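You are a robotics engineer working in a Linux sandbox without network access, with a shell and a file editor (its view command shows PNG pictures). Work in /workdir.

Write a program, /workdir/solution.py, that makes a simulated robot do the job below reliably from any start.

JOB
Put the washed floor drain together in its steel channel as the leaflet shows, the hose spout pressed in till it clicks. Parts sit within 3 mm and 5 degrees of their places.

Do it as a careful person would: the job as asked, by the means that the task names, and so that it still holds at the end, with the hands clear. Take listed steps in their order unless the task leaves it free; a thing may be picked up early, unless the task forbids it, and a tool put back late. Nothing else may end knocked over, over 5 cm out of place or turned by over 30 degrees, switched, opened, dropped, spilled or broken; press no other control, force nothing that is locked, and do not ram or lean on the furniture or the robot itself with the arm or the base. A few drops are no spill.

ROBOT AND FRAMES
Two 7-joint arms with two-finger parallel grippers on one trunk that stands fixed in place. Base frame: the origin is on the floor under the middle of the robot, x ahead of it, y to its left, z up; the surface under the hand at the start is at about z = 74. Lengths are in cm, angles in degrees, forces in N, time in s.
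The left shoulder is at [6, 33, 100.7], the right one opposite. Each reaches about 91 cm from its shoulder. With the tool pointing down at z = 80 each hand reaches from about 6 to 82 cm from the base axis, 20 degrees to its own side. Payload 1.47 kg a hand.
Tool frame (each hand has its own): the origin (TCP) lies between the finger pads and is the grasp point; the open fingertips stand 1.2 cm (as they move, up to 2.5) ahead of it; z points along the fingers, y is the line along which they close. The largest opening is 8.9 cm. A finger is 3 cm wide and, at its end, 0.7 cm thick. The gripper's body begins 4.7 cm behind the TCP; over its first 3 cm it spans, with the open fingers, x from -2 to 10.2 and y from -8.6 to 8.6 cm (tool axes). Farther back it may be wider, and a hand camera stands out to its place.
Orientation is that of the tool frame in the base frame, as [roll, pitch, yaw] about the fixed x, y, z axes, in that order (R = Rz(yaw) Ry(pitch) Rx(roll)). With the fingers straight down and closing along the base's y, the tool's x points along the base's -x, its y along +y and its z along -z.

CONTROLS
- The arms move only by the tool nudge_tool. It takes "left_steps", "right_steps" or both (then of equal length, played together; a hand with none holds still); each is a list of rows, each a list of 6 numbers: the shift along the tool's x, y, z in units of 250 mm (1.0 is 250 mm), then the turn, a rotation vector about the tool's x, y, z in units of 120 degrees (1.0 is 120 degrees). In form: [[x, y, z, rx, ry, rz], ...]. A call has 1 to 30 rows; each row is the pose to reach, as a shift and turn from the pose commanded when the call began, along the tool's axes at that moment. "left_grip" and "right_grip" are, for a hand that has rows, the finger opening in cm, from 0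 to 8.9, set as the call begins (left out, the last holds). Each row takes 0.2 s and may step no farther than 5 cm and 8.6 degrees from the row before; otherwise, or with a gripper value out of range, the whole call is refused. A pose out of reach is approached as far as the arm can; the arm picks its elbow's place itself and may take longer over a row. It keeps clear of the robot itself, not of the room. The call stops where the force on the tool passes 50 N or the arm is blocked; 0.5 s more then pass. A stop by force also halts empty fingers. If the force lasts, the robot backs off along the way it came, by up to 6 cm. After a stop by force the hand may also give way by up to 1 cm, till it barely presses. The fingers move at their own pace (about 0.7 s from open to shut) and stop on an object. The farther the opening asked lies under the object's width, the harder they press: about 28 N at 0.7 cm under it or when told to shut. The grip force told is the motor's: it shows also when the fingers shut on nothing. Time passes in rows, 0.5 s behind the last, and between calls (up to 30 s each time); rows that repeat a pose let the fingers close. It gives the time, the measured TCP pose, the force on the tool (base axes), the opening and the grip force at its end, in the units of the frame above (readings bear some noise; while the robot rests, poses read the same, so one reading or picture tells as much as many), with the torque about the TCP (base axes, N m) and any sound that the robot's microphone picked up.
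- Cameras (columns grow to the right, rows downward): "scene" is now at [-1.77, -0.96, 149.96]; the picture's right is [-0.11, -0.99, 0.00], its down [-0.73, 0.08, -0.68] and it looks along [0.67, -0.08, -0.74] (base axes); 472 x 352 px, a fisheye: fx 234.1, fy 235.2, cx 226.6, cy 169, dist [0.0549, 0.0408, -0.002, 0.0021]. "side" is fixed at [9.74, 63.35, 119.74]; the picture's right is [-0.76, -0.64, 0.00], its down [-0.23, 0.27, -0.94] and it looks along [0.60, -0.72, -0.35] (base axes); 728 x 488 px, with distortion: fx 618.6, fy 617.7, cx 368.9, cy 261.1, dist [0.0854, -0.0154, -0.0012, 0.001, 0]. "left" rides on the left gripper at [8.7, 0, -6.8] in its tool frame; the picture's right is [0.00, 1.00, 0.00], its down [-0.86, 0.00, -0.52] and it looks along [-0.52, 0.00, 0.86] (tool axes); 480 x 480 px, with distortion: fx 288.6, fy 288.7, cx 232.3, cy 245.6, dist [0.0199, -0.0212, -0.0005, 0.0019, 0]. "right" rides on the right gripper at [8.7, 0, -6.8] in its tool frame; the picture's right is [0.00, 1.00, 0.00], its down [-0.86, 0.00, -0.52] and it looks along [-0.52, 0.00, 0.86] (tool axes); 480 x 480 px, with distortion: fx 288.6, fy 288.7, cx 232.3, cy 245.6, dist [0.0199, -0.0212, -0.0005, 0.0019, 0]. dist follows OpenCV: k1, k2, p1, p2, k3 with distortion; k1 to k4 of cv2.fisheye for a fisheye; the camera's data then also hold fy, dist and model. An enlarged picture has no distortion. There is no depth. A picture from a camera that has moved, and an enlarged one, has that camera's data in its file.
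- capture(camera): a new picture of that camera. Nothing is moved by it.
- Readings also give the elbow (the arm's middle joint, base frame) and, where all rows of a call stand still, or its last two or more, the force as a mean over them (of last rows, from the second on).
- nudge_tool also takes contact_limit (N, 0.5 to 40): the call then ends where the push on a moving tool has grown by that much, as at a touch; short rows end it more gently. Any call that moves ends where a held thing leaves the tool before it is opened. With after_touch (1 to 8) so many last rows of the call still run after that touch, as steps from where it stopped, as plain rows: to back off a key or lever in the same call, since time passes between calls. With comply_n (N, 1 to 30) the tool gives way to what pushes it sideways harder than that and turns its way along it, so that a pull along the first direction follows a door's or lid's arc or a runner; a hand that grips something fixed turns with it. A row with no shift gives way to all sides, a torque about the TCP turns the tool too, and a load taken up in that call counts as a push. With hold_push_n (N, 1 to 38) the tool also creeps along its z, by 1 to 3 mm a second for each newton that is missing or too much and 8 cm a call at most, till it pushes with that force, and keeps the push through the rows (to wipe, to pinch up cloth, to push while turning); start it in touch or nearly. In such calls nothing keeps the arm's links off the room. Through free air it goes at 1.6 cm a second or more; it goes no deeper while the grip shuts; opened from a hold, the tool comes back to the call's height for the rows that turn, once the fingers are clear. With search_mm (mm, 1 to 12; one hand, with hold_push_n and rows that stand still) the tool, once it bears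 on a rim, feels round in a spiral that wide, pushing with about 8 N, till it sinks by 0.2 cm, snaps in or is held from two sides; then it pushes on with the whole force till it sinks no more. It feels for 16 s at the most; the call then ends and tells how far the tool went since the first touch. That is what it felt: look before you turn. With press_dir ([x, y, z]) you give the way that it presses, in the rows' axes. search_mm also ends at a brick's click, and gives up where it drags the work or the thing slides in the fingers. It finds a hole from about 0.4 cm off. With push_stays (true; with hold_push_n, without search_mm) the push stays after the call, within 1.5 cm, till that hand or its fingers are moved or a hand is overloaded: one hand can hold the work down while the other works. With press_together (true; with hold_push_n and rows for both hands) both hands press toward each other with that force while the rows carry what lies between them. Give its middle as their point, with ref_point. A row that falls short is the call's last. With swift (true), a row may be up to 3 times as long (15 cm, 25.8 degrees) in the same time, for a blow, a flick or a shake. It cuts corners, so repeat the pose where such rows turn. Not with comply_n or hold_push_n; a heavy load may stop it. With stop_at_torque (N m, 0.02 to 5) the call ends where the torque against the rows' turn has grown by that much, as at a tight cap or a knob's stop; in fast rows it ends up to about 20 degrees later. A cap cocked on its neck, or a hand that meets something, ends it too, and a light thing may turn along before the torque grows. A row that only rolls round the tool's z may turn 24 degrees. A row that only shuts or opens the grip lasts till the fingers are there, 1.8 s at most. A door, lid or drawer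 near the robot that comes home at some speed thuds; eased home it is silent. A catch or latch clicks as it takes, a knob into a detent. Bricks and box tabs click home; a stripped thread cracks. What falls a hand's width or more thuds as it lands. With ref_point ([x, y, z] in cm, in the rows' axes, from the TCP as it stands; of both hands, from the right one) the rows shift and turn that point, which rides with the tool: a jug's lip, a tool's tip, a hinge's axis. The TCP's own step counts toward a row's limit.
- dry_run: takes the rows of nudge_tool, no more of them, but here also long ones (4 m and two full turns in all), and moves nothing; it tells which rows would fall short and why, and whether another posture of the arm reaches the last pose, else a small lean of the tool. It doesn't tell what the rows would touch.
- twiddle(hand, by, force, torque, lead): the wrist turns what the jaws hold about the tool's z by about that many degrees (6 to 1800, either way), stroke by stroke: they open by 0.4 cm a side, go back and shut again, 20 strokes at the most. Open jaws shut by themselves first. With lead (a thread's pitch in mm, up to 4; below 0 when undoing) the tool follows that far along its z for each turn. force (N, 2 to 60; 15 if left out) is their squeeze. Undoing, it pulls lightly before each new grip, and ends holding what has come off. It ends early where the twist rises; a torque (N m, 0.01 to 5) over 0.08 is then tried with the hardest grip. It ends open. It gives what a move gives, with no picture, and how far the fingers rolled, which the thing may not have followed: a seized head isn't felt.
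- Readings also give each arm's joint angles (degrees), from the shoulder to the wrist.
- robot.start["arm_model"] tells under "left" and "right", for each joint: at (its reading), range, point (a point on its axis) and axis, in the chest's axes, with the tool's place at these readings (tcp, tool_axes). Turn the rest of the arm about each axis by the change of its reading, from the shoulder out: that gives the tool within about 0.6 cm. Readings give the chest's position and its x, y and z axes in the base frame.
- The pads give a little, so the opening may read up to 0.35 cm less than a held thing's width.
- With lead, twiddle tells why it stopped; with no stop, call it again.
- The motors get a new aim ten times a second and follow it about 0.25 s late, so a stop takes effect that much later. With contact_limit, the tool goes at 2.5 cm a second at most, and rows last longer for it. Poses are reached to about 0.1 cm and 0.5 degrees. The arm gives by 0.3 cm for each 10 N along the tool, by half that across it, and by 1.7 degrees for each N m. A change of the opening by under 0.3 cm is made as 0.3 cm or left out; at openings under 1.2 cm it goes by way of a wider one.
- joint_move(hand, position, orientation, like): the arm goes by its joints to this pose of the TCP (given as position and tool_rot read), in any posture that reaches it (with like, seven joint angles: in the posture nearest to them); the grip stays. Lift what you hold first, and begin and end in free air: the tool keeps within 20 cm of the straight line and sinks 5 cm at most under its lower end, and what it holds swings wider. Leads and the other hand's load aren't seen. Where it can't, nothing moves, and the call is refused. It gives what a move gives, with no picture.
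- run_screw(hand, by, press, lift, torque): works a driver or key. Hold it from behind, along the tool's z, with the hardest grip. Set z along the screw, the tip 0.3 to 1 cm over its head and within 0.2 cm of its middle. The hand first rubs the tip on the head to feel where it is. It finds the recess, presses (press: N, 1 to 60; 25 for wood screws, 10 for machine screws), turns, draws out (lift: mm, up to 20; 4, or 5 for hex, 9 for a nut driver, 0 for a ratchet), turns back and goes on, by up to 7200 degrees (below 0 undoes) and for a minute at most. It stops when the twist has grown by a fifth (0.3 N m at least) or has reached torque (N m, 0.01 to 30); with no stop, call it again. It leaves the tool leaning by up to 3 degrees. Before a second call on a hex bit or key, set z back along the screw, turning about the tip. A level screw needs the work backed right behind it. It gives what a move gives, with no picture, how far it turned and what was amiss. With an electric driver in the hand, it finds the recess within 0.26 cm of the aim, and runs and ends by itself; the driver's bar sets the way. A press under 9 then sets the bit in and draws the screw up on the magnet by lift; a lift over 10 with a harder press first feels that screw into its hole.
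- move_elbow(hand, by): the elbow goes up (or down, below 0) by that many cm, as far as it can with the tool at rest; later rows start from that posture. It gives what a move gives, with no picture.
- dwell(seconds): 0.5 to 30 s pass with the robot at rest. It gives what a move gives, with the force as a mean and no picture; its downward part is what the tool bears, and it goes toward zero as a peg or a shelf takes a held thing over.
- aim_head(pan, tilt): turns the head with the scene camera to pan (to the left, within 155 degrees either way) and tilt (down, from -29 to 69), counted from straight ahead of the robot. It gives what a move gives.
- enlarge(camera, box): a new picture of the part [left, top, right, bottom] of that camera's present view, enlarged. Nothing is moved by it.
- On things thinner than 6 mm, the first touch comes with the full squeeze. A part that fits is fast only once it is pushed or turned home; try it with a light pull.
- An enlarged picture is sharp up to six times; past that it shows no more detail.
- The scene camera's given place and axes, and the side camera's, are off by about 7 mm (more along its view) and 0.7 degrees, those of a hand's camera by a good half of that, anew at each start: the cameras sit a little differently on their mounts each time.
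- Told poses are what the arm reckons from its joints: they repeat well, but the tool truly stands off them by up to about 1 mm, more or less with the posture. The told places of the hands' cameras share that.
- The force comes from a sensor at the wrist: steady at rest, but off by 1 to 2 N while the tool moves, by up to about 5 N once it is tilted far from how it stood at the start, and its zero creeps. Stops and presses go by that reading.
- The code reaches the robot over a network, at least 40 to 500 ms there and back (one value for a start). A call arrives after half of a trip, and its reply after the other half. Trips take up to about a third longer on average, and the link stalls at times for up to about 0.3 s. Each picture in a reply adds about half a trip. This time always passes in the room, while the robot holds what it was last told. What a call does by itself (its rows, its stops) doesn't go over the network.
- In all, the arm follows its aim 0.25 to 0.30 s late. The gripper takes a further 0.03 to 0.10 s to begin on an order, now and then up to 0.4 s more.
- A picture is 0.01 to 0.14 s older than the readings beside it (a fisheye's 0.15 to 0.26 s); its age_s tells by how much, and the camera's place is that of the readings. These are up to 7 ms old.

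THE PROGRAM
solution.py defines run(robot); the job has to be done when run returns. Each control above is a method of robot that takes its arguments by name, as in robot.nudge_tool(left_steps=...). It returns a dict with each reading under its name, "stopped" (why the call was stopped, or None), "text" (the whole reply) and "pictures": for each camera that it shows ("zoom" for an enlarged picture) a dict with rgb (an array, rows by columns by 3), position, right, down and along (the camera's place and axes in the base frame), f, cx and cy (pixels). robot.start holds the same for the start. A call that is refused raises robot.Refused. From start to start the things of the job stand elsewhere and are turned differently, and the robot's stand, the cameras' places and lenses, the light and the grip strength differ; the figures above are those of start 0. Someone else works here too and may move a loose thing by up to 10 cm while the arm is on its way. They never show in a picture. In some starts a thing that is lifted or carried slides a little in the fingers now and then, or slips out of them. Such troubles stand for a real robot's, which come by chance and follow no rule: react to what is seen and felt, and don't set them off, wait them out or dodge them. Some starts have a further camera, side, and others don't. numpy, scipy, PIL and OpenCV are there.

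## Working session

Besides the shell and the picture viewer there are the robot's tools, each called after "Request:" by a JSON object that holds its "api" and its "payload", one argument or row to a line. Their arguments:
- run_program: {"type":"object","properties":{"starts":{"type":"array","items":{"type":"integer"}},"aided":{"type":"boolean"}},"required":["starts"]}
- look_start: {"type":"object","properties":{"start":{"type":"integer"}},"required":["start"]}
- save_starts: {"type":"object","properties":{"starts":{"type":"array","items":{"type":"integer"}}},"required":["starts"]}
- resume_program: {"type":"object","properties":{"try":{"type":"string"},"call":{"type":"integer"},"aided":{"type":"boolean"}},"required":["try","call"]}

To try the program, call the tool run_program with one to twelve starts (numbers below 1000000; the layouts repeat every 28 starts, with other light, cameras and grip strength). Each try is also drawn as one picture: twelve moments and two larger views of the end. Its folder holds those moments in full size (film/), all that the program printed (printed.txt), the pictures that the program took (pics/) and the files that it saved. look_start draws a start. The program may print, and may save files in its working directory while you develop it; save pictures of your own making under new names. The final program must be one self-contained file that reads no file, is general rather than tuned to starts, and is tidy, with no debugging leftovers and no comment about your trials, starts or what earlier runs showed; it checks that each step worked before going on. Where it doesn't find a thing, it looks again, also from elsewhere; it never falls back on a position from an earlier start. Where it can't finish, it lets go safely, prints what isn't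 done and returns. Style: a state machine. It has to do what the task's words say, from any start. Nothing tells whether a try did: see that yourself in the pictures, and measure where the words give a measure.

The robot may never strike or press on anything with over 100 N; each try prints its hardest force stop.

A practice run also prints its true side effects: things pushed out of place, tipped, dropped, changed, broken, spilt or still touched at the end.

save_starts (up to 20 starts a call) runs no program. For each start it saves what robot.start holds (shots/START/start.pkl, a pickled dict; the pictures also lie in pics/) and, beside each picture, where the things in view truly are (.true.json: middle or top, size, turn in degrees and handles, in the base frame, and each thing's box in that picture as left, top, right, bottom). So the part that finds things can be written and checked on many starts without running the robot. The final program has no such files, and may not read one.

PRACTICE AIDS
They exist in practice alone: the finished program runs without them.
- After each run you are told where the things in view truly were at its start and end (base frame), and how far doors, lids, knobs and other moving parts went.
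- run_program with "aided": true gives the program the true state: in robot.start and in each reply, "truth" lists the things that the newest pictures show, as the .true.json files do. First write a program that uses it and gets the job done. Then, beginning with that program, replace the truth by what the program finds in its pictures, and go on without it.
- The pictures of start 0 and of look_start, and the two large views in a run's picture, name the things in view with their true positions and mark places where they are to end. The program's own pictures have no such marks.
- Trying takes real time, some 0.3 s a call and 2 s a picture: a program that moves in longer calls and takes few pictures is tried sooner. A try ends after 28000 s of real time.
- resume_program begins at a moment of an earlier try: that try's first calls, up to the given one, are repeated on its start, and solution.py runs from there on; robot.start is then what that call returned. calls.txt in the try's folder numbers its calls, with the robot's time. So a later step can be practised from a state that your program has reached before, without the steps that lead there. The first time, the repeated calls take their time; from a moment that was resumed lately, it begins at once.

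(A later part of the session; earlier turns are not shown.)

View /workdir/pics/s.png

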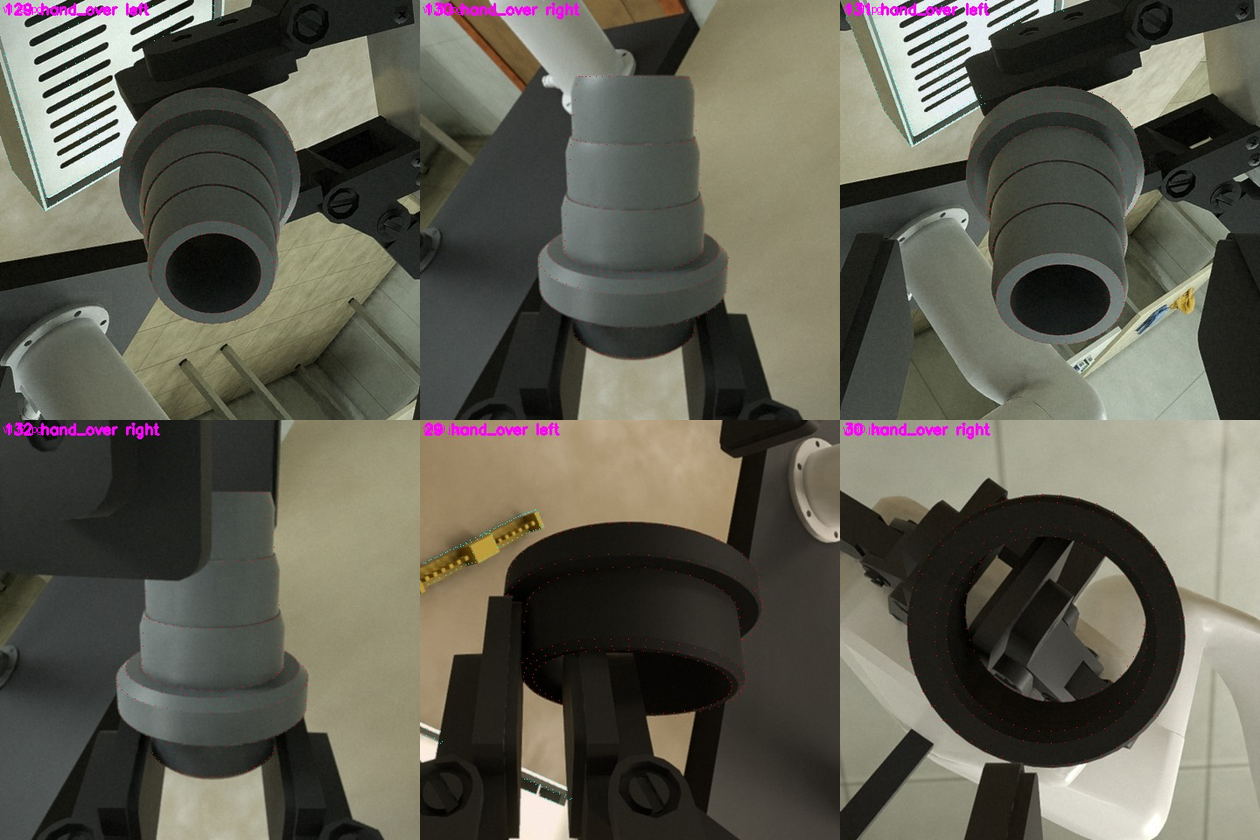

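```bash
cd /workdir; wc -l dev/src/*; cat dev/build.sh; cat dev/src/10_geometry.py dev/src/20_gripper.py dev/src/25_parts.py
```

```text
  238 dev/src/10_geometry.py
   49 dev/src/20_gripper.py
  162 dev/src/25_parts.py
  274 dev/src/30_vision.py
  247 dev/src/40_planning.py
  210 dev/src/50_hand.py
  681 dev/src/60_job.py
 1861 total
#!/bin/sh
# build.sh final | dev [extra.py]
cd /workdir
cat dev/src/*.py > /tmp/solution.py
[ "$1" = dev ] && cat dev/debug_tail.py $2 >> /tmp/solution.py
cp /tmp/solution.py solution.py
python -m pyflakes solution.py 2>/dev/null | head; python -c "import ast;ast.parse(open('solution.py').read())"; wc -l solution.py
"""Puts the floor drain together: seal, odour trap, dip tube, hair basket, two combs, grate, spout.

Every thing is known by its shape. The hand cameras find it, a planner chooses hand and grip, and a
state machine takes each part through find, pick, (hand over,) seat, press and verify.
Lengths are in cm, angles in degrees, forces in N; a pose is a 4 x 4 matrix.
"""
import re
from dataclasses import dataclass, field, replace
from enum import Enum, auto
from functools import cached_property, lru_cache
from itertools import product

import cv2
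import numpy as np
from numpy.linalg import inv, norm
from scipy.optimize import least_squares
from scipy.spatial import cKDTree
from scipy.spatial.distance import cdist
from scipy.spatial.transform import Rotation

# ---------------------------------------------------------------- geometry

UP = np.array([0.0, 0.0, 1.0])
SIDES = (-1, 1)


def pose(R=np.eye(3), p=(0, 0, 0)):
    T = np.eye(4)
    T[:3, :3], T[:3, 3] = R, p
    return T


def shift(*p):
    return pose(p=np.ravel(p))


def turn(axis, angle):
    return pose(Rotation.from_euler(axis, angle, degrees=True).as_matrix())


def twist(v):
    """The pose that shifts by v[:3] and turns by the rotation vector v[3:] (radians)."""
    return pose(Rotation.from_rotvec(v[3:]).as_matrix(), v[:3])


def put(T, points):
    """Points in the frame that T is given in; T may be a stack of poses."""
    points = np.asarray(points, float)
    origin = T[..., :3, 3] if points.ndim == 1 else T[..., None, :3, 3]
    return points @ np.swapaxes(T[..., :3, :3], -1, -2) + origin


def unit(v):
    return v / np.maximum(norm(v, axis=-1, keepdims=True), 1e-9)


def angle_between(a, b):
    return np.degrees(np.arccos(np.clip((unit(a) * unit(b)).sum(-1), -1, 1)))


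def rotation_vector(A, B):
    """The turn from pose A to pose B, in degrees about A's axes."""
    return Rotation.from_matrix(A[:3, :3].T @ B[:3, :3]).as_rotvec(degrees=True)


def apart(A, B):
    """The distance and the angle between two poses."""
    return np.array([norm(A[:3, 3] - B[:3, 3]), norm(rotation_vector(A, B))])


def flattened(T):
    """A pose with its tilt taken out."""
    return shift(T[:3, 3]) @ turn('z', np.degrees(np.arctan2(T[1, 0], T[0, 0])))


def line(A, B, step, angle):
    """Poses on the straight way from A to B, at most step and angle apart; A is left out."""
    move, spin = B[:3, 3] - A[:3, 3], np.radians(rotation_vector(A, B))
    count = int((apart(A, B) / (step, angle)).max()) + 1
    return [shift(move * t) @ A @ twist(np.r_[0, 0, 0, spin * t]) for t in np.arange(1, count + 1) / count]


@lru_cache(None)
def aim(heading, lean=0):
    """A tool that points down with its camera toward heading, the fingers leaning that way too."""
    return turn('z', heading) @ turn('y', -lean) @ turn('x', 180)


def steps(a, b, spacing):
    return np.linspace(a, b, int(np.ceil(np.max(np.abs(np.subtract(b, a))) / spacing)) + 1)


# ---------------------------------------------------------------- shapes

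def block(x, y, z0, z1, at=(0, 0), bore=0):
    return at[0] - x, at[1] - y, z0, at[0] + x, at[1] + y, z1, bore


def rectangle(x, y, z, at=(0, 0)):
    corners = [(at[0] + a * x, at[1] + b * y, z) for a, b in ((-1, -1), (1, -1), (1, 1), (-1, 1))]
    return list(zip(corners, corners[1:] + corners[:1]))


def uprights(x, y, z0, z1, at=(0, 0)):
    return [(a, (*a[:2], z1)) for a, _ in rectangle(x, y, z0, at)]


class Shape:
    """A body made of a (radius, height) profile turned about z and of blocks; lines are its straight edges."""

    def __init__(self, profile=(), blocks=(), lines=(), spacing=0.25):
        profile = np.array(profile, float).reshape(-1, 2)
        self.segments = np.c_[profile[:-1], profile[1:]]
        self.blocks = np.array(blocks, float).reshape(-1, 7)
        self.cloud = np.vstack(list(self._surface(spacing)))
        self.tree = cKDTree(self.cloud)
        self.middle, self.half = (self.cloud.min(0) + self.cloud.max(0)) / 2, np.ptp(self.cloud, axis=0) / 2
        self.radius = norm(self.cloud - self.middle, axis=1).max()
        self.sparse = self.cloud[np.unique(np.round(self.cloud / 0.8), axis=0, return_index=True)[1]]
        a = np.radians(np.arange(0, 360, 7.5))
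        edges = [(np.c_[r * np.cos(a), r * np.sin(a), z + 0 * a], np.c_[-np.sin(a), np.cos(a), 0 * a])
                 for r, z in np.unique(profile, axis=0) if r > 0]
        edges += [self._line(*ends, 1.75 * spacing) for ends in np.array(lines, float)]
        self.edges = [np.vstack(column) for column in zip(*edges)]

    def _surface(self, spacing):
        for r0, z0, r1, z1 in self.segments:
            for r, z in steps((r0, z0), (r1, z1), spacing):
                a = np.linspace(0, 2 * np.pi, int(2 * np.pi * r / spacing) + 1, endpoint=False)
                yield np.c_[r * np.cos(a), r * np.sin(a), z + 0 * a]
        for b in self.blocks:
            grid = np.stack(np.meshgrid(*[steps(b[i], b[i + 3], spacing) for i in range(3)]), -1).reshape(-1, 3)
            yield grid[((grid == b[:3]) | (grid == b[3:6])).any(1) & (norm(grid[:, :2], axis=1) >= b[6])]

    @staticmethod
    def _line(a, b, spacing):
        n = max(2, int(norm(b - a) / spacing))
        return a + (np.arange(n)[:, None] + 0.5) / n * (b - a), np.tile(unit(b - a), (n, 1))

    def outline(self, eye):
        """The edge points that show from eye, with their tangents."""
        edges = [self.edges]
        for r0, z0, r1, z1 in self.segments:
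            if z1 - z0 > 0.35:
                grazing = (r0 + (r1 - r0) / (z1 - z0) * (eye[2] - z0)) / max(norm(eye[:2]), 1e-6)
                for side in SIDES if abs(grazing) < 1 else ():
                    a = np.arctan2(eye[1], eye[0]) + side * np.arccos(grazing)
                    ends = np.array([(r * np.cos(a), r * np.sin(a), z) for r, z in ((r0, z0), (r1, z1))])
                    edges.append(self._line(*ends, 0.25))
        points, tangents = (np.vstack(column) for column in zip(*edges))
        shown = self.cast(eye, unit(points - eye)) > norm(points - eye, axis=1) - 0.08
        return points[shown], tangents[shown]

    def room(self, centres, radii, limit):
        """How far each ball stays from the surface, told up to limit."""
        room = np.full(radii.shape, float(limit))
        near = (np.abs(centres - self.middle) - self.half).max(-1) < radii + limit
        for group in (near & (radii < 1.05), near & (radii >= 1.05)):
            if group.any():
                distance = self.tree.query(centres[group], distance_upper_bound=radii[group].max() + limit, eps=0.03)[0]
                room[group] = np.minimum(distance - radii[group], limit)
        return room

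    def cast(self, eye, rays):
        """How far each ray from eye goes till it meets the body."""
        (x, y, z), (u, v, w) = eye, rays.T[..., None]
        r0, z0, r1, z1 = self.segments.T
        flat = np.abs(z1 - z0) < 1e-3
        with np.errstate(all='ignore'):
            t = (z0[flat] - z) / w
            r = np.hypot(x + t * u, y + t * v)
            hits = [np.where((r - r0[flat]) * (r - r1[flat]) <= 0, t, -1)]
            slope = ((r1 - r0) / (z1 - z0))[~flat]
            r = r0[~flat] + slope * (z - z0[~flat])
            a, b, c = u * u + v * v - (slope * w) ** 2, x * u + y * v - r * slope * w, x * x + y * y - r * r
            for side in SIDES:
                t = (side * np.sqrt(b * b - a * c) - b) / a
                hits.append(np.where((z + t * w - z0[~flat]) * (z + t * w - z1[~flat]) <= 0, t, -1))
            near, far = -np.inf, np.inf
            for i, d in enumerate((u, v, w)):
                t0, t1 = (self.blocks[:, i] - eye[i]) / d, (self.blocks[:, i + 3] - eye[i]) / d
                near, far = np.maximum(near, np.minimum(t0, t1)), np.minimum(far, np.maximum(t0, t1))
            hits.append(np.where((near < far) & (np.hypot(x + near * u, y + near * v) >= self.blocks[:, 6]), near, -1))
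        hits = np.hstack(hits)
        return np.where(hits > 0, hits, np.inf).min(1)


def channel_shape():
    lines = (rectangle(15, 6, 10.65) + rectangle(15, 6, 7.05) + uprights(15, 6, 7.05, 10.65)
             + rectangle(14.85, 5.85, 10.65) + rectangle(14.6, 5.6, 10.35) + rectangle(13.75, 5.6, 7.45))
    blocks = [block(15, 6, 7.05, 7.45, bore=4.8)]
    for s in SIDES:
        blocks += [block(15, 0.075, 7.05, 10.65, (0, s * 5.925)), block(15, 0.2, 7.05, 10.35, (0, s * 5.8)),
                   block(0.075, 6, 7.05, 10.65, (s * 14.925, 0)), block(0.2, 6, 7.05, 10.35, (s * 14.8, 0)),
                   block(0.625, 6, 7.05, 9.95, (s * 14.375, 0))]
        lines += [((s * x, -5.6, 9.95), (s * x, 5.6, 9.95)) for x in (13.75, 14.6)]
    for s, t in product(SIDES, SIDES):
        blocks += [block(0.4, 0.4, 0, 7.05, (s * 12.5, t * 4.7)), block(1.15, 1.15, 0, 0.8, (s * 12.5, t * 4.7))]
        for side in SIDES:
            inner, outer = s * 8.8 + side * 0.745, s * 8.8 + side * 1.03
            lines += [((inner, t * 5.1, 7.45), (inner, t * 5.1, 9.35)), ((outer, t * 5.1, 7.45), (outer, t * 5.1, 9.6))]
    sump = [(2.85, 4.85), (2.85, 0.75), (2.45, 0.75), (2.45, 5.1), (2.6, 5.25), (4.8, 5.25), (4.8, 7.45)]
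    return Shape([(5.2, 7.05), (5.2, 4.85)] + sump, blocks, lines)


def comb_shape():
    blocks = [block(0.7, 5.55, 0, 0.28), block(0.7, 1, 0, 2.25)]
    lines = rectangle(0.7, 5.55, 0) + uprights(0.7, 5.55, 0, 2.05) + rectangle(0.7, 1, 2.25) + uprights(0.7, 1, 0.28, 2.25)
    for s in SIDES:
        blocks.append(block(0.7, 0.175, 0, 2.05, (0, s * 5.375)))
        lines += rectangle(0.7, 0.175, 2.05, (0, s * 5.375))
        for x in (-0.7, 0.7):
            lines += [((x, s, 0.28), (x, s * 5.2, 0.28)), ((x, s * 5.2, 0.28), (x, s * 5.2, 2.05))]
        blocks += [block(0.13, 0.13, 0, 1.95, (0, s * (1.5 + 0.64 * i))) for i in range(6)]
    return Shape((), blocks, lines)


def grate_shape():
    lines = rectangle(14.52, 5.52, 0.3) + rectangle(14.52, 5.52, 0)
    for s, t, i, edge in product(SIDES, SIDES, range(10), (-0.21, 0.21)):
        x = s * (3.2 + 1.05 * i) + edge
        lines.append(((x, t * 1.7, 0.3), (x, t * 3.2, 0.3)))
    collar = [(2, 0.3), (2, 1.9), (1.9, 2), (1.65, 2), (1.5, 1.85), (1.5, 0)]
    return Shape(collar, [block(14.52, 5.52, 0, 0.3, bore=1.5)], lines)


CHANNEL, COMB, GRATE = channel_shape(), comb_shape(), grate_shape()
SEAL = Shape([(2.1, 0), (2.3, 0), (2.4, 0.1), (2.4, 1.6), (2.9, 1.6), (2.9, 2.3), (2.8, 2.4), (2.3, 2.4), (2.1, 2.2),
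              (2.1, 0)])
TRAP = Shape([(0, 0), (1.9, 0), (2.05, 0.15), (2.05, 4.4), (2.7, 4.4), (2.7, 5.16), (2.6, 5.26), (1.96, 5.26),
              (1.76, 5.06), (1.76, 0.3), (0, 0.3)])
TUBE = Shape([(0.9, 0), (1.2, 0), (1.2, 2.3), (1.7, 3.2), (1.7, 4), (2.6, 4), (2.6, 4.7), (2.5, 4.8), (1.7, 4.8),
              (1.5, 4.6), (1.5, 3.2), (0.9, 2.3), (0.9, 0)])
BASKET = Shape([(0, 0), (1.45, 0), (1.45, 0.75), (2.7, 0.75), (2.7, 1.8), (2.46, 1.8), (2.46, 0.93), (1.2, 0.93),
                (1.2, 0.2), (0.38, 0.2), (0.38, 1.72), (0.7, 1.72), (0.7, 2.6), (0.6, 2.7), (0, 2.7)])
SPOUT = Shape([(0.9, 0), (1.3, 0), (1.45, 0.15), (1.45, 1.2), (2.1, 1.2), (2.1, 1.9), (1.9, 2.1), (1.55, 2.1),
               (1.45, 3.3), (1.3, 4.5), (1.15, 5.7), (0.9, 5.7), (0.9, 0)])
LEAFLET = Shape((), [block(14.85, 21, -0.3, 0)], rectangle(14.85, 21, 0), spacing=0.6)


# ---------------------------------------------------------------- the gripper

WIDEST = 8.9


def fingertip(width):
    """How far the fingertips stand ahead of the tool's origin at this opening."""
    return np.sqrt(30.25 - (width / 2 - 0.9) ** 2) - 3


@lru_cache(None)
def gripper(width):
    """The gripper, its camera and the wrist as balls (x, y, z, radius) in the tool's frame."""
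    tip, half = fingertip(width), width / 2
    elbow = np.interp(width, (0, 5.8, 8.9), (4.2, 6.7, 7.7)), np.interp(width, (0, 5.8, 8.9), (-4, -5.4, -6.8))
    rods = [((0.5, 0, -9), (0, 0, -14), 3.4), ((0, 0, -15), (0, 0, -26), 4.1), ((3.5, 0, -13), (8, 0, -9), 1),
            ((-4.3, -1, -9.5), (-4.3, 1, -9.5), 1.7), ((-4.3, -1, -11), (-4.3, 1, -11), 1.7),
            ((8.7, 0, -7.7), (8.7, 0, -9), 2.1), ((0.5, -3.3, -8.5), (0.5, 3.3, -8.5), 2.9)]
    rods += [((x, -4.4, -5.5), (x, 4.4, -5.5), 1) for x in (-1.3, 0.5, 2.3)]
    for s in SIDES:
        rods += [((x, s * (half + 0.33), tip - 0.34), (x, s * (half + 0.33), tip - 3.8), 0.33) for x in (-1.2, -0.6, 0, 0.6, 1.2)]
        rods += [((-1.25, s * (half + y), tip - 0.12), (1.25, s * (half + y), tip - 0.12), 0.12) for y in (0.12, 0.54)]
        rods += [((x, s * (half + 0.87), tip - 1), (x, s * (half + 0.87), tip - 3.8), 0.43) for x in (-0.4, 0.4)]
        for x in (-0.6, 0.6):
            rods += [((x, s * (half + 0.8), tip - 4.5), (x, s * elbow[0], elbow[1]), 0.85)]
    return np.array([(*p, r) for a, b, r in rods for p in steps(a, b, max(r, 0.5))])


def pad_margin(points, width):
    """How far the pads, closed to this width, could be off before their edges met one of these points."""
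    x, y, z = np.abs(points[:, 0]), np.abs(points[:, 1]) - width / 2, points[:, 2] - fingertip(width)
    margin = np.hypot(np.maximum(x - 1.15, 0), np.maximum(z + 0.4, 0)) - 0.4
    return margin[(y > 0.12) & (y < 0.8)].min(initial=np.inf)


def sweep(*widths):
    return np.vstack([gripper(round(width, 1)) for width in widths])


def placed(balls, T):
    """Balls carried along to pose T, or to each of a stack of poses."""
    centres = put(T, balls[:, :3])
    return np.concatenate([centres, np.broadcast_to(balls[:, 3:], centres.shape[:-1] + (1,))], -1)


def gap(a, b):
    return (cdist(a[:, :3], b[:, :3]) - a[:, 3:] - b[:, 3]).min()


# ---------------------------------------------------------------- the parts and how to hold them

@dataclass
class Hold:
    """A place to pinch a part: the pads close along frame's y onto its origin; lean 0 comes down frame's z."""
    frame: np.ndarray
    width: float
    leans: tuple = range(-165, 181, 15)
    final: bool = False
    cost: float = 0
    margin: float = 0.25        # what the pads' edges have to keep from the rest of the part
    depths: tuple = (1.4, 1, 0.7, 0.45, 0.25)


@dataclass
class Grip:
    """The tool's pose in a part's frame, with the part's width there; a final grip may bring it to its seat."""
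    pose: np.ndarray
    width: float
    final: bool = False
    cost: float = 0
    swivel: float = 0           # by how much the closing fingers turn the part on the spot

    @property
    def opening(self):
        return min(WIDEST, self.width + 1.8 + abs(self.swivel) / 14)


def distinct(grips, count, usable=lambda grip: True):
    """The first few usable grips that differ from each other."""
    chosen = []
    for grip in grips:
        if len(chosen) < count and all((apart(grip.pose, other.pose) > (1.2, 10)).any() for other in chosen) and usable(grip):
            chosen.append(grip)
    return chosen


@dataclass(eq=False)
class Kind:
    name: str
    shape: Shape
    colour: str
    tilts: tuple                # the tilts at which it can lie on a level surface
    spin: int = 0               # the turn about z that leaves it alike; 0 if it is round
    seats: tuple = ()           # its poses in the finished drain, in the channel's frame
    holds: tuple = ()
    mouth: float = 0            # how far above its seat it first meets its guide
    entry: float = 0            # how far above its seat the fingers may let go of it
    pusher: tuple = None        # the opening and the height at which the fingertips can push it home
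    clicks: bool = False
    swivels: tuple = (0,)

    @cached_property
    def spins(self):
        return np.array([turn('z', a) for a in range(0, 360, self.spin or 15)])

    def resting(self, tilt, heading):
        """Its pose when it lies at this tilt with its middle over the origin."""
        T = turn('z', heading) @ turn('y', tilt)
        return shift(*-put(T, self.shape.middle)[:2], -put(T, self.shape.cloud)[:, 2].min()) @ T

    @cached_property
    def rests(self):
        """For each tilt, its resting poses at all headings."""
        step = 20 if self.shape.radius < 5 else 7.5
        return [[self.resting(tilt, heading) for heading in np.arange(0, 360 if tilt % 180 else self.spin or 1, step)]
                for tilt in self.tilts]

    @cached_property
    def tumbles(self):
        """Its poses for all the ways in which it may have fallen among other things, in groups."""
        if self.spin:
            rolls = range(0, 181, 45) if len(self.tilts) > 1 else (0, 15)
            return [[turn('z', heading) @ turn('x', pitch) @ turn('y', roll) @ shift(-self.shape.middle)
                     for heading, pitch in product(range(0, 360, 10), (-22, 0, 22))] for roll in rolls]
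        return [[turn('z', heading) @ turn('y', tilt) @ shift(-self.shape.middle)
                 for heading in np.arange(0, 360, 20 / max(np.sin(np.radians(tilt)), 0.05))] for tilt in range(0, 181, 18)]

    @cached_property
    def grips(self):
        """All grips that its holds allow, the firmest first."""
        grips = []
        for hold in self.holds:
            for lean, depth, aside in product(hold.leans, hold.depths, (0, -0.7, 0.7, -1.15, 1.15)):
                T = hold.frame @ aim(0, lean) @ shift(aside, 0, depth - fingertip(hold.width))
                final = hold.final and abs(lean) <= 50
                cost = hold.cost + 0.5 * (1.4 - depth) + 0.5 * aside ** 2 + final * (abs(lean) / 30) ** 1.5
                balls = placed(gripper(hold.width), T)
                if (pad_margin(put(inv(T), self.shape.cloud), hold.width) >= hold.margin
                        and self.shape.room(balls[:, :3], balls[:, 3], 0.1).min() > -0.15):
                    grips += [Grip(T, hold.width, final, cost + abs(a) / 15, a) for a in self.swivels[:1 if aside else None]]
        return sorted(grips, key=lambda grip: grip.cost)


TOP = (0, -8, 8, -15, 15, -22, 22, -30, 30, 38, 45, 50)
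FLANK = tuple(s * a for s in SIDES for a in range(60, 181, 15))
FOOT = tuple(180 + a for a in TOP)
ACROSS, ON_EDGE = turn('z', 90), turn('x', 90) @ turn('y', 90)

KINDS = {kind.name: kind for kind in (
    Kind('leaflet', LEAFLET, 'grey', (-63,)),
    Kind('channel', CHANNEL, 'grey', (0,), 180),
    Kind('seal', SEAL, 'black', (0, 72, 180), 0, (shift(0, 0, 3.68),), mouth=1.6, entry=1.15, pusher=(4.4, 2.4), holds=(
        *[Hold(shift(0, s * 2.18, 1.9), 1.4, TOP, final=True, margin=-1) for s in SIDES],
        *[Hold(shift(0, s * 1.93, 0.4), 0.9, FOOT, margin=-1) for s in SIDES],
        Hold(shift(2.2, 0, 1.2) @ ON_EDGE, 2.4, range(-30, 31, 15), cost=1))),
    Kind('odour trap', TRAP, 'blue', (0, 81, 180), 0, (shift(0, 0, 1.68),), mouth=4.4, entry=0.8, pusher=(3.9, 5.26), holds=(
        Hold(shift(0, 0, 4.9), 5.4, TOP + FLANK, final=True), Hold(shift(0, 0, 2), 4.1, FLANK),
        Hold(shift(0, 0, 0.8), 4.1, FOOT))),
    Kind('dip tube', TUBE, 'grey', (0, 71, 180), 0, (shift(0, 0, 2.94),), mouth=4, entry=0.9, pusher=(3.6, 4.8), holds=(
        Hold(shift(0, 0, 4.45), 5.2, TOP + FLANK, final=True), Hold(shift(0, 0, 0.7), 2.4, FLANK))),
    Kind('hair basket', BASKET, 'green', (0, 90, 156, 180), 0, (shift(0, 0, 6.99),), mouth=0.75, holds=(
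        Hold(shift(0, 0, 1.35), 5.4, TOP + FLANK, final=True), Hold(shift(0, 0, 2.25), 1.4, TOP, final=True, cost=0.8))),
    Kind('hair comb', COMB, 'yellow', (0, 90, 180), 180, (shift(-8.8, 0, 7.47), shift(8.8, 0, 7.47)), mouth=3.2, holds=(
        Hold(shift(0, 0, 1.7) @ ACROSS, 1.4, TOP + (60,), final=True),
        *[Hold(shift(0, 0, 1.5) @ turn('y', skew) @ ACROSS, 1.4, TOP, cost=2 + abs(skew) / 10) for skew in (-22, -12, 12, 22)],
        Hold(shift(0, 5.1, 0.8) @ ACROSS, 1.4, TOP + FOOT, cost=1),
        *[Hold(shift(0, y, 0.2) @ ACROSS, 1.4, FOOT, cost=2, depths=(1, 0.5)) for y in (0, 3.3)],
        *[Hold(shift(0, y, width / 2) @ ON_EDGE, width, TOP, cost=cost, depths=(1, 0.55, 0.25), margin=0.1)
          for y, width, cost in ((-5.1, 2.05, 1), (5.1, 2.05, 1), (-3.3, 1.95, 2), (3.3, 1.95, 2), (0, 2.25, 2))]), swivels=(0, -20, 20, -38, 38)),
    Kind('grate', GRATE, 'grey', (0,), 180, (shift(0, 0, 10.07),), mouth=0.7, holds=tuple(
        Hold(shift(0, 0, 1.4) @ turn('z', a), 4, TOP, final=True) for a in range(0, 180, 15))),
    Kind('hose spout', SPOUT, 'grey', (0, 58, 104, 180), 0, (shift(0, 0, 10.8),), mouth=1.2, entry=0.4,
         pusher=(3.3, 2.1), clicks=True, holds=(
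        Hold(shift(0, 0, 1.65), 4.2, TOP[:5], final=True, depths=(0.3,)),
        Hold(shift(0, 0, 0.45), 2.9, FLANK + (-96, 96), margin=0.3))),
)}
ORDER = ('seal', 'odour trap', 'dip tube', 'hair basket', 'hair comb', 'hair comb', 'grate', 'hose spout')


@dataclass(eq=False)
class Thing:
    kind: Kind
    pose: np.ndarray = None
    seat: np.ndarray = None     # its place in the channel's frame, once one is taken
    done: bool = False

    @property
    def shape(self):
        return self.kind.shape

    @property
    def middle(self):
        return put(self.pose, self.shape.middle)

    @property
    def top(self):
        """A few of its highest points."""
        points = put(self.pose, self.shape.sparse)
        points = points[points[:, 2] >= np.percentile(points[:, 2], 75) - 0.01]
        return points[::len(points) // 50 + 1]

    def swivelled(self, angle):
        """Its pose turned about the upright through its middle; a round thing's with its y level."""
        T = shift(self.middle) @ turn('z', angle) @ shift(-self.middle) @ self.pose
        return T if self.kind.spin else T @ turn('z', np.degrees(np.arctan2(-T[2, 1], -T[2, 0])))

    def overlaps(self, other):
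        points = put(inv(other.pose) @ self.pose, self.shape.sparse)
        return (other.shape.room(points, np.zeros(len(points)), 1) < 0.3).mean() > 0.1
```

```bash
cd /workdir; cat dev/src/40_planning.py
```

```text
# ---------------------------------------------------------------- arm and planning

HEADROOM = 11       # the arms travel this high over the table: clear of the channel, wherever it may have been moved
STANDOFF = 7        # how far a hand stays back before and after a handover
OVERRUN = 0.35      # by how much a part may come down deeper than it is meant to
LOOSENING = 0.8     # how far the fingers open to let go in a narrow place


class Arm:
    """The kinematics of one arm. Its postures keep the elbow up and the third joint at zero."""

    def __init__(self, start, name):
        model = start['arm_model'][name]
        self.chest = pose(np.array(start['chest axes']).T, start['chest position'])
        self.at, self.points, self.axes = np.array(model['at']), np.array(model['point']), unit(np.array(model['axis']))
        self.tool = pose(Rotation.from_matrix(np.array(model['tool_axes']).T).as_matrix(), model['tcp'])
        self.mirror = np.sign(self.axes[0, 2])
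        self.shoulder = put(self.chest, self.points[1])
        self.side = np.sign(self.shoulder[1])
        tool, joints = self.forward(np.zeros((1, 7)))
        self.tool_at_zero = (inv(self.chest) @ tool[0])[:3, :3]
        self.wrist = put(inv(tool[0]), joints[0, 5]) @ self.tool_at_zero.T
        self.upper, self.fore = ((joints[0, b] - joints[0, a]) @ self.chest[:3, :3] @ (1j, 0, 1) for a, b in ((1, 3), (3, 5)))

    def forward(self, q):
        """The tool's poses and the joints' places for a stack of postures."""
        T, joints = np.tile(self.chest, (len(q), 1, 1)), []
        for point, axis, angle in zip(self.points, self.axes, np.radians(q - self.at).T):
            joints.append(put(T, point))
            link = np.tile(np.eye(4), (len(q), 1, 1))
            link[:, :3, :3] = Rotation.from_rotvec(angle[:, None] * axis).as_matrix()
            link[:, :3, 3] = point - link[:, :3, :3] @ point
            T = T @ link
        return T @ self.tool, np.stack(joints, 1)

    def solve(self, poses):
        """The postures for a stack of tool poses, and how awkward each is (infinite if out of reach)."""
        poses = inv(self.chest) @ poses
        R = poses[:, :3, :3] @ self.tool_at_zero.T
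        base = poses[:, :3, 3] + R[:, :, 2] * self.wrist[2] - self.points[1]
        a, b, offset = abs(self.upper), abs(self.fore), 0 * base
        for _ in range(12):
            wrist = base + offset
            pan, reach = np.arctan2(wrist[:, 1], wrist[:, 0]), wrist[:, 2] + 1j * norm(wrist[:, :2], axis=1)
            bend = np.arccos(np.clip((abs(reach) ** 2 - a * a - b * b) / (2 * a * b), -1, 1))
            upper = np.angle(reach / (a + b * np.exp(1j * bend)))
            pitch = upper + bend - np.angle(self.fore)
            fore = Rotation.from_euler('ZY', np.c_[pan, pitch]).as_matrix()
            hand = np.swapaxes(fore, 1, 2) @ R
            before, offset = offset, unit(fore[:, :, 2] - R[:, :, 2] * hand[:, 2, 2:]) * -self.wrist[0]
        lift = upper - np.angle(self.upper)
        q = np.degrees(np.c_[pan, lift, 0 * pan, pitch - lift, np.arctan2(hand[:, 1, 2], hand[:, 0, 2]),
                             np.arccos(np.clip(hand[:, 2, 2], -1, 1)), np.arctan2(hand[:, 2, 1], -hand[:, 2, 0])])
        q[:, ::2] *= self.mirror
        fine = ((norm(offset - before, axis=1) < 0.05) & (np.abs(q[:, [0, 1, 4, 6]]) < (120, 105, 150, 160)).all(1)
                & (q[:, 3] > 36) & (q[:, 3] < 165) & (q[:, 5] > 12) & (q[:, 5] < 160))
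        cost = (2 * ramp(q[:, 3], 65, 36) ** 2 + ramp(q[:, 3], 130, 165) + ramp(q[:, 5], 40, 12) ** 2
                + 0.5 * (q[:, 4] / 100) ** 2 + 0.5 * (q[:, 6] / 140) ** 4)
        return q, np.where(fine, cost, np.inf)

    def limbs(self, q):
        """The balls of forearm and upper arm for a stack of postures."""
        joints = self.forward(q)[1]
        centres = np.concatenate([np.linspace(joints[:, a], joints[:, b], n, axis=1) for a, b, n in ((5, 3, 7), (3, 1, 4))], 1)
        return np.dstack([centres, np.full(centres.shape[:2], 6.0)])

    def body(self, q, width):
        return np.concatenate([placed(sweep(width), self.forward(q)[0]), self.limbs(q)], 1)


@dataclass
class Scene:
    """What stands in the way: the table top and some things."""
    table: float
    things: list

    def aloft(self):
        return Scene(self.table + HEADROOM, self.things)

    def climb(self, shape, T):
        """How far a thing at pose T has to rise to travel."""
        return max(self.table + HEADROOM + 1.8 - put(T, shape.sparse)[:, 2].min(), 3)

    def room(self, balls, limit=1.5):
        room = np.minimum(balls[..., 2] - balls[..., 3] - self.table, limit)
        for thing in self.things:
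            room = np.minimum(room, thing.shape.room(put(inv(thing.pose), balls[..., :3]), balls[..., 3], limit))
        return room

    def tightness(self, balls):
        """How close a run of gripper poses comes to anything; infinite if it would touch."""
        room, finger = self.room(balls), balls[..., 3] < 0.5
        fingers, rest = room[finger].min(), room[~finger].min()
        return np.inf if fingers < 0.08 or rest < 0.4 else ramp(fingers, 0.3, 0.08) * 0.3 + ramp(rest, 1.5, 0.4) ** 2 * 1.5


def route(climb, aside=(0, 0, 0)):
    """The shifts that lead out from a place: first aside, then up."""
    return np.array([shift(p) for p in (*steps(np.zeros(3), aside, 0.5)[:-1], *steps(aside, aside + climb * UP, 1))])


def beside(points):
    """How far points in the channel's frame stay outside its rim, seen from above."""
    return (np.abs(points[:, :2]) - CHANNEL.half[:2]).max(1).min()


def ways_out(thing, channel):
    """The level shifts after which a thing can be lifted past the channel's rim, the shortest first."""
    points = put(inv(channel.pose) @ thing.pose, thing.shape.sparse)
    if points[:, 2].max() > 7 or beside(points) > 2:
        return [np.zeros(3)]
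    ways = [np.zeros(3)] * int(beside(points) > 0.4)
    for heading in range(0, 360, 30):
        for way in steps(np.zeros(3), turn('z', heading)[:3, 0] * 8, 0.5)[1:]:
            if CHANNEL.room(points + way, np.zeros(len(points)), 1).min() < 0.15:
                break
            if beside(points + way) > 2 and norm(way) > 2:
                ways.append(channel.pose[:3, :3] @ way)
                break
    return sorted(ways, key=norm)[:3]


def best_pose(arm, poses, scene, tightness, routes, extra=0):
    """The handiest of these tool poses from which the arm can also follow one of the routes: (cost, index, route)."""
    q, cost = arm.solve(poses)
    cost, best = cost + extra, (np.inf, None, None)
    for i in np.argsort(cost):
        if cost[i] >= best[0]:
            break
        if cost[i] + tightness(poses[[i]]) >= best[0]:
            continue
        for shifts, above, cost_above in zip(routes, *arm.solve(np.array([shifts[-1] for shifts in routes]) @ poses[i])):
            total = cost[i] + cost_above / 3 + 0.3 * norm(shifts[-1, :2, 3])
            if total < best[0] and np.abs(above - q[i]).max() < 60 and scene.room(arm.limbs(np.array([q[i], above]))).min() > 0.5:
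                total += tightness(shifts @ poses[i])
                best = (total, i, shifts) if total < best[0] else best
    return best


def plan_pick(arm, thing, grip, scene, routes, tried):
    """How to take a thing out of a scene with this grip, rather not from a pose already tried: (cost, tool pose, route)."""
    def tightness(poses):
        around = scene.tightness(placed(sweep(grip.opening, grip.width), poses))
        return around if np.isinf(around) else around + Scene(-np.inf, [thing]).tightness(placed(sweep(grip.opening), poses))

    poses = thing.swivelled(grip.swivel) @ thing.kind.spins @ grip.pose
    poses = poses[(poses[:, 2, 2] < -0.45) & (np.abs(poses[:, 2, 1]) < (0.5 if thing.kind.spin else 0.35))]
    if not len(poses):
        return np.inf, None, None
    extra = 1.5 * (1 + poses[:, 2, 2])
    for T in tried:
        extra += 2.5 * (norm(poses[:, :3, 3] - T[:3, 3], axis=1) < 1.5) * (norm(poses[:, :3, :3] - T[:3, :3], axis=(1, 2)) < 0.6)
    cost, i, shifts = best_pose(arm, poses, scene, tightness, routes, extra)
    return cost, None if i is None else poses[i], shifts


def plan_release(arm, grip, places, scene, climb, extra=0):
    """How to bring a held part down to one of these poses and let go: (cost, index)."""
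    balls = sweep(grip.width, grip.width + LOOSENING)
    return best_pose(arm, places @ grip.pose, scene, lambda poses: scene.tightness(placed(balls, poses)), [route(climb)], extra)[:2]


def plan_handover(giver, given, taker, taken, kind, scene):
    """Where in the air the taker can get its grip on a part that the giver holds: (cost, part's pose, taker's grip)."""
    def clearance(grip):
        room = 1
        for back, (still, moving) in product((0, 1, 2, 4), ((given, grip), (grip, given))):
            room = min(room, gap(placed(sweep(still.width), still.pose),
                                 placed(sweep(moving.width, moving.opening), moving.pose @ shift(0, 0, -back))))
            if room < 0.3:
                break
        return room

    takes = np.array([shift(x, 0, scene.table + z) @ aim(-taker.side * heading, lean) @ turn('z', roll)
                      for (x, z), heading, lean, roll
                      in product(((42, 24), (50, 27)), (45, 70, 95), range(15, 91, 15), range(0, 360, 30))])
    q_take, cost_take = taker.solve(takes)
    cost_take += taker.solve(takes @ shift(0, 0, -STANDOFF))[1]
    best = np.inf, None, None
    for spin in kind.spins:
        grip = replace(taken, pose=spin @ taken.pose)
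        room = clearance(grip)
        if room < 0.3:
            continue
        gives = takes @ inv(grip.pose) @ given.pose
        q_give, cost = giver.solve(gives)
        cost += giver.solve(gives @ shift(0, 0, -STANDOFF))[1] + cost_take + 3 * (1 - room)
        for i in np.argsort(cost)[:6]:
            if cost[i] < best[0]:
                a, b = taker.body(q_take[[i]], grip.opening)[0], giver.body(q_give[[i]], given.width)[0]
                limbs = min(gap(taker.limbs(q_take[[i]])[0], b), gap(giver.limbs(q_give[[i]])[0], a))
                if limbs > 4 and scene.aloft().room(np.vstack([a, b])).min() > 1:
                    best = cost[i], takes[i] @ inv(grip.pose), grip
    return best


def plan_way(arm, start, goal, width, load, scene, other):
    """Tool poses that lead from the posture start to goal, clear of the scene and of the other arm's balls."""
    def free(a, b):
        postures = steps(a, b, 2)
        balls = np.concatenate([arm.body(postures, width), placed(load, arm.forward(postures)[0])], 1)
        return min(scene.room(balls).min(), min(gap(row, other) for row in balls[::2]) - 1)

    def detours(T):
        inward = unit((arm.shoulder - T[:3, 3]) * (1, 1, 0))
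        poses = [shift(UP * up + inward * back) @ T for up, back in ((4, 0), (3, 4), (9, 5), (15, 3), (15, 12), (2, 12))]
        q, cost = arm.solve(np.array(poses + [T @ shift(0, 0, -10)]))
        return [[]] + [[posture] for posture in q[np.isfinite(cost)]]

    end = arm.solve(goal[None])[0][0]
    needed = min(1.2, free(start, start) - 0.25, free(end, end) - 0.25)
    routes = [[start, *a, *b, end] for a, b in product(detours(arm.forward(start[None])[0][0]), detours(goal))]
    clear = lru_cache(None)(lambda a, b: free(np.array(a), np.array(b)) >= needed)
    for route in sorted(routes, key=lambda route: norm(np.diff(route, axis=0), axis=1).sum()):
        legs = list(zip(route, route[1:]))
        if all(clear(tuple(a), tuple(b)) for a, b in legs):
            return arm.forward(np.vstack([steps(a, b, 0.5) for a, b in legs]))[0]
    return None


def plan_looks(hand, points, scene, earlier, leans, count=3):
    """Tool poses that show these points on a slant and otherwise than the earlier views did, the best first."""
    middle, arm, lens, other, load = points.mean(0), hand.arm, hand.lens_pose, hand.other.bulk, hand.load_balls
    near = max(21, 1.9 * norm(points - middle, axis=1).max())
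    choices = list(product(range(0, 360, 15), leans, np.radians((31, 14)), (1, 1.25, 1.6, 2.1)))
    poses = np.array([shift(middle) @ aim(heading, lean) @ shift(near * far * np.array([np.sin(a), 0, -np.cos(a)]) - lens[:3, 3])
                      for heading, lean, a, far in choices])
    cameras = poses @ lens
    sights = unit(middle - cameras[:, :3, 3])
    q, cost = arm.solve(poses)
    cost += 1.5 * np.array(choices)[:, 3] + np.abs(angle_between(sights, -UP) - 32) / 12 + norm(q - hand.posture, axis=1) / 120
    for view in earlier:
        cost += 3 * ramp(angle_between(sights, middle - view.eye), 45, 10)
        cost += 2 * ramp(angle_between(cameras[:, :3, 0], view.T[:3, 0]), 70, 20)
    local = put(inv(cameras), points)
    cost += 8 * (np.abs(local[..., :2]).max(-1) > 0.76 * local[..., 2]).mean(1)
    best = []
    for i in np.argsort(cost)[:np.isfinite(cost).sum()]:
        if len(best) == count and cost[i] > best[-1][0]:
            break
        body = np.vstack([arm.body(q[[i]], hand.width)[0], placed(load, poses[i])])
        if scene.aloft().room(body).min() >= 1.5 and gap(body, other) > 4:
            hidden = 1 - in_sight(cameras[i, :3, 3], points, np.vstack([body, other]), scene.things).mean()
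            best = sorted(best + [(cost[i] + 10 * hidden, i)])[:count]
    return [poses[i] for _, i in best]
```

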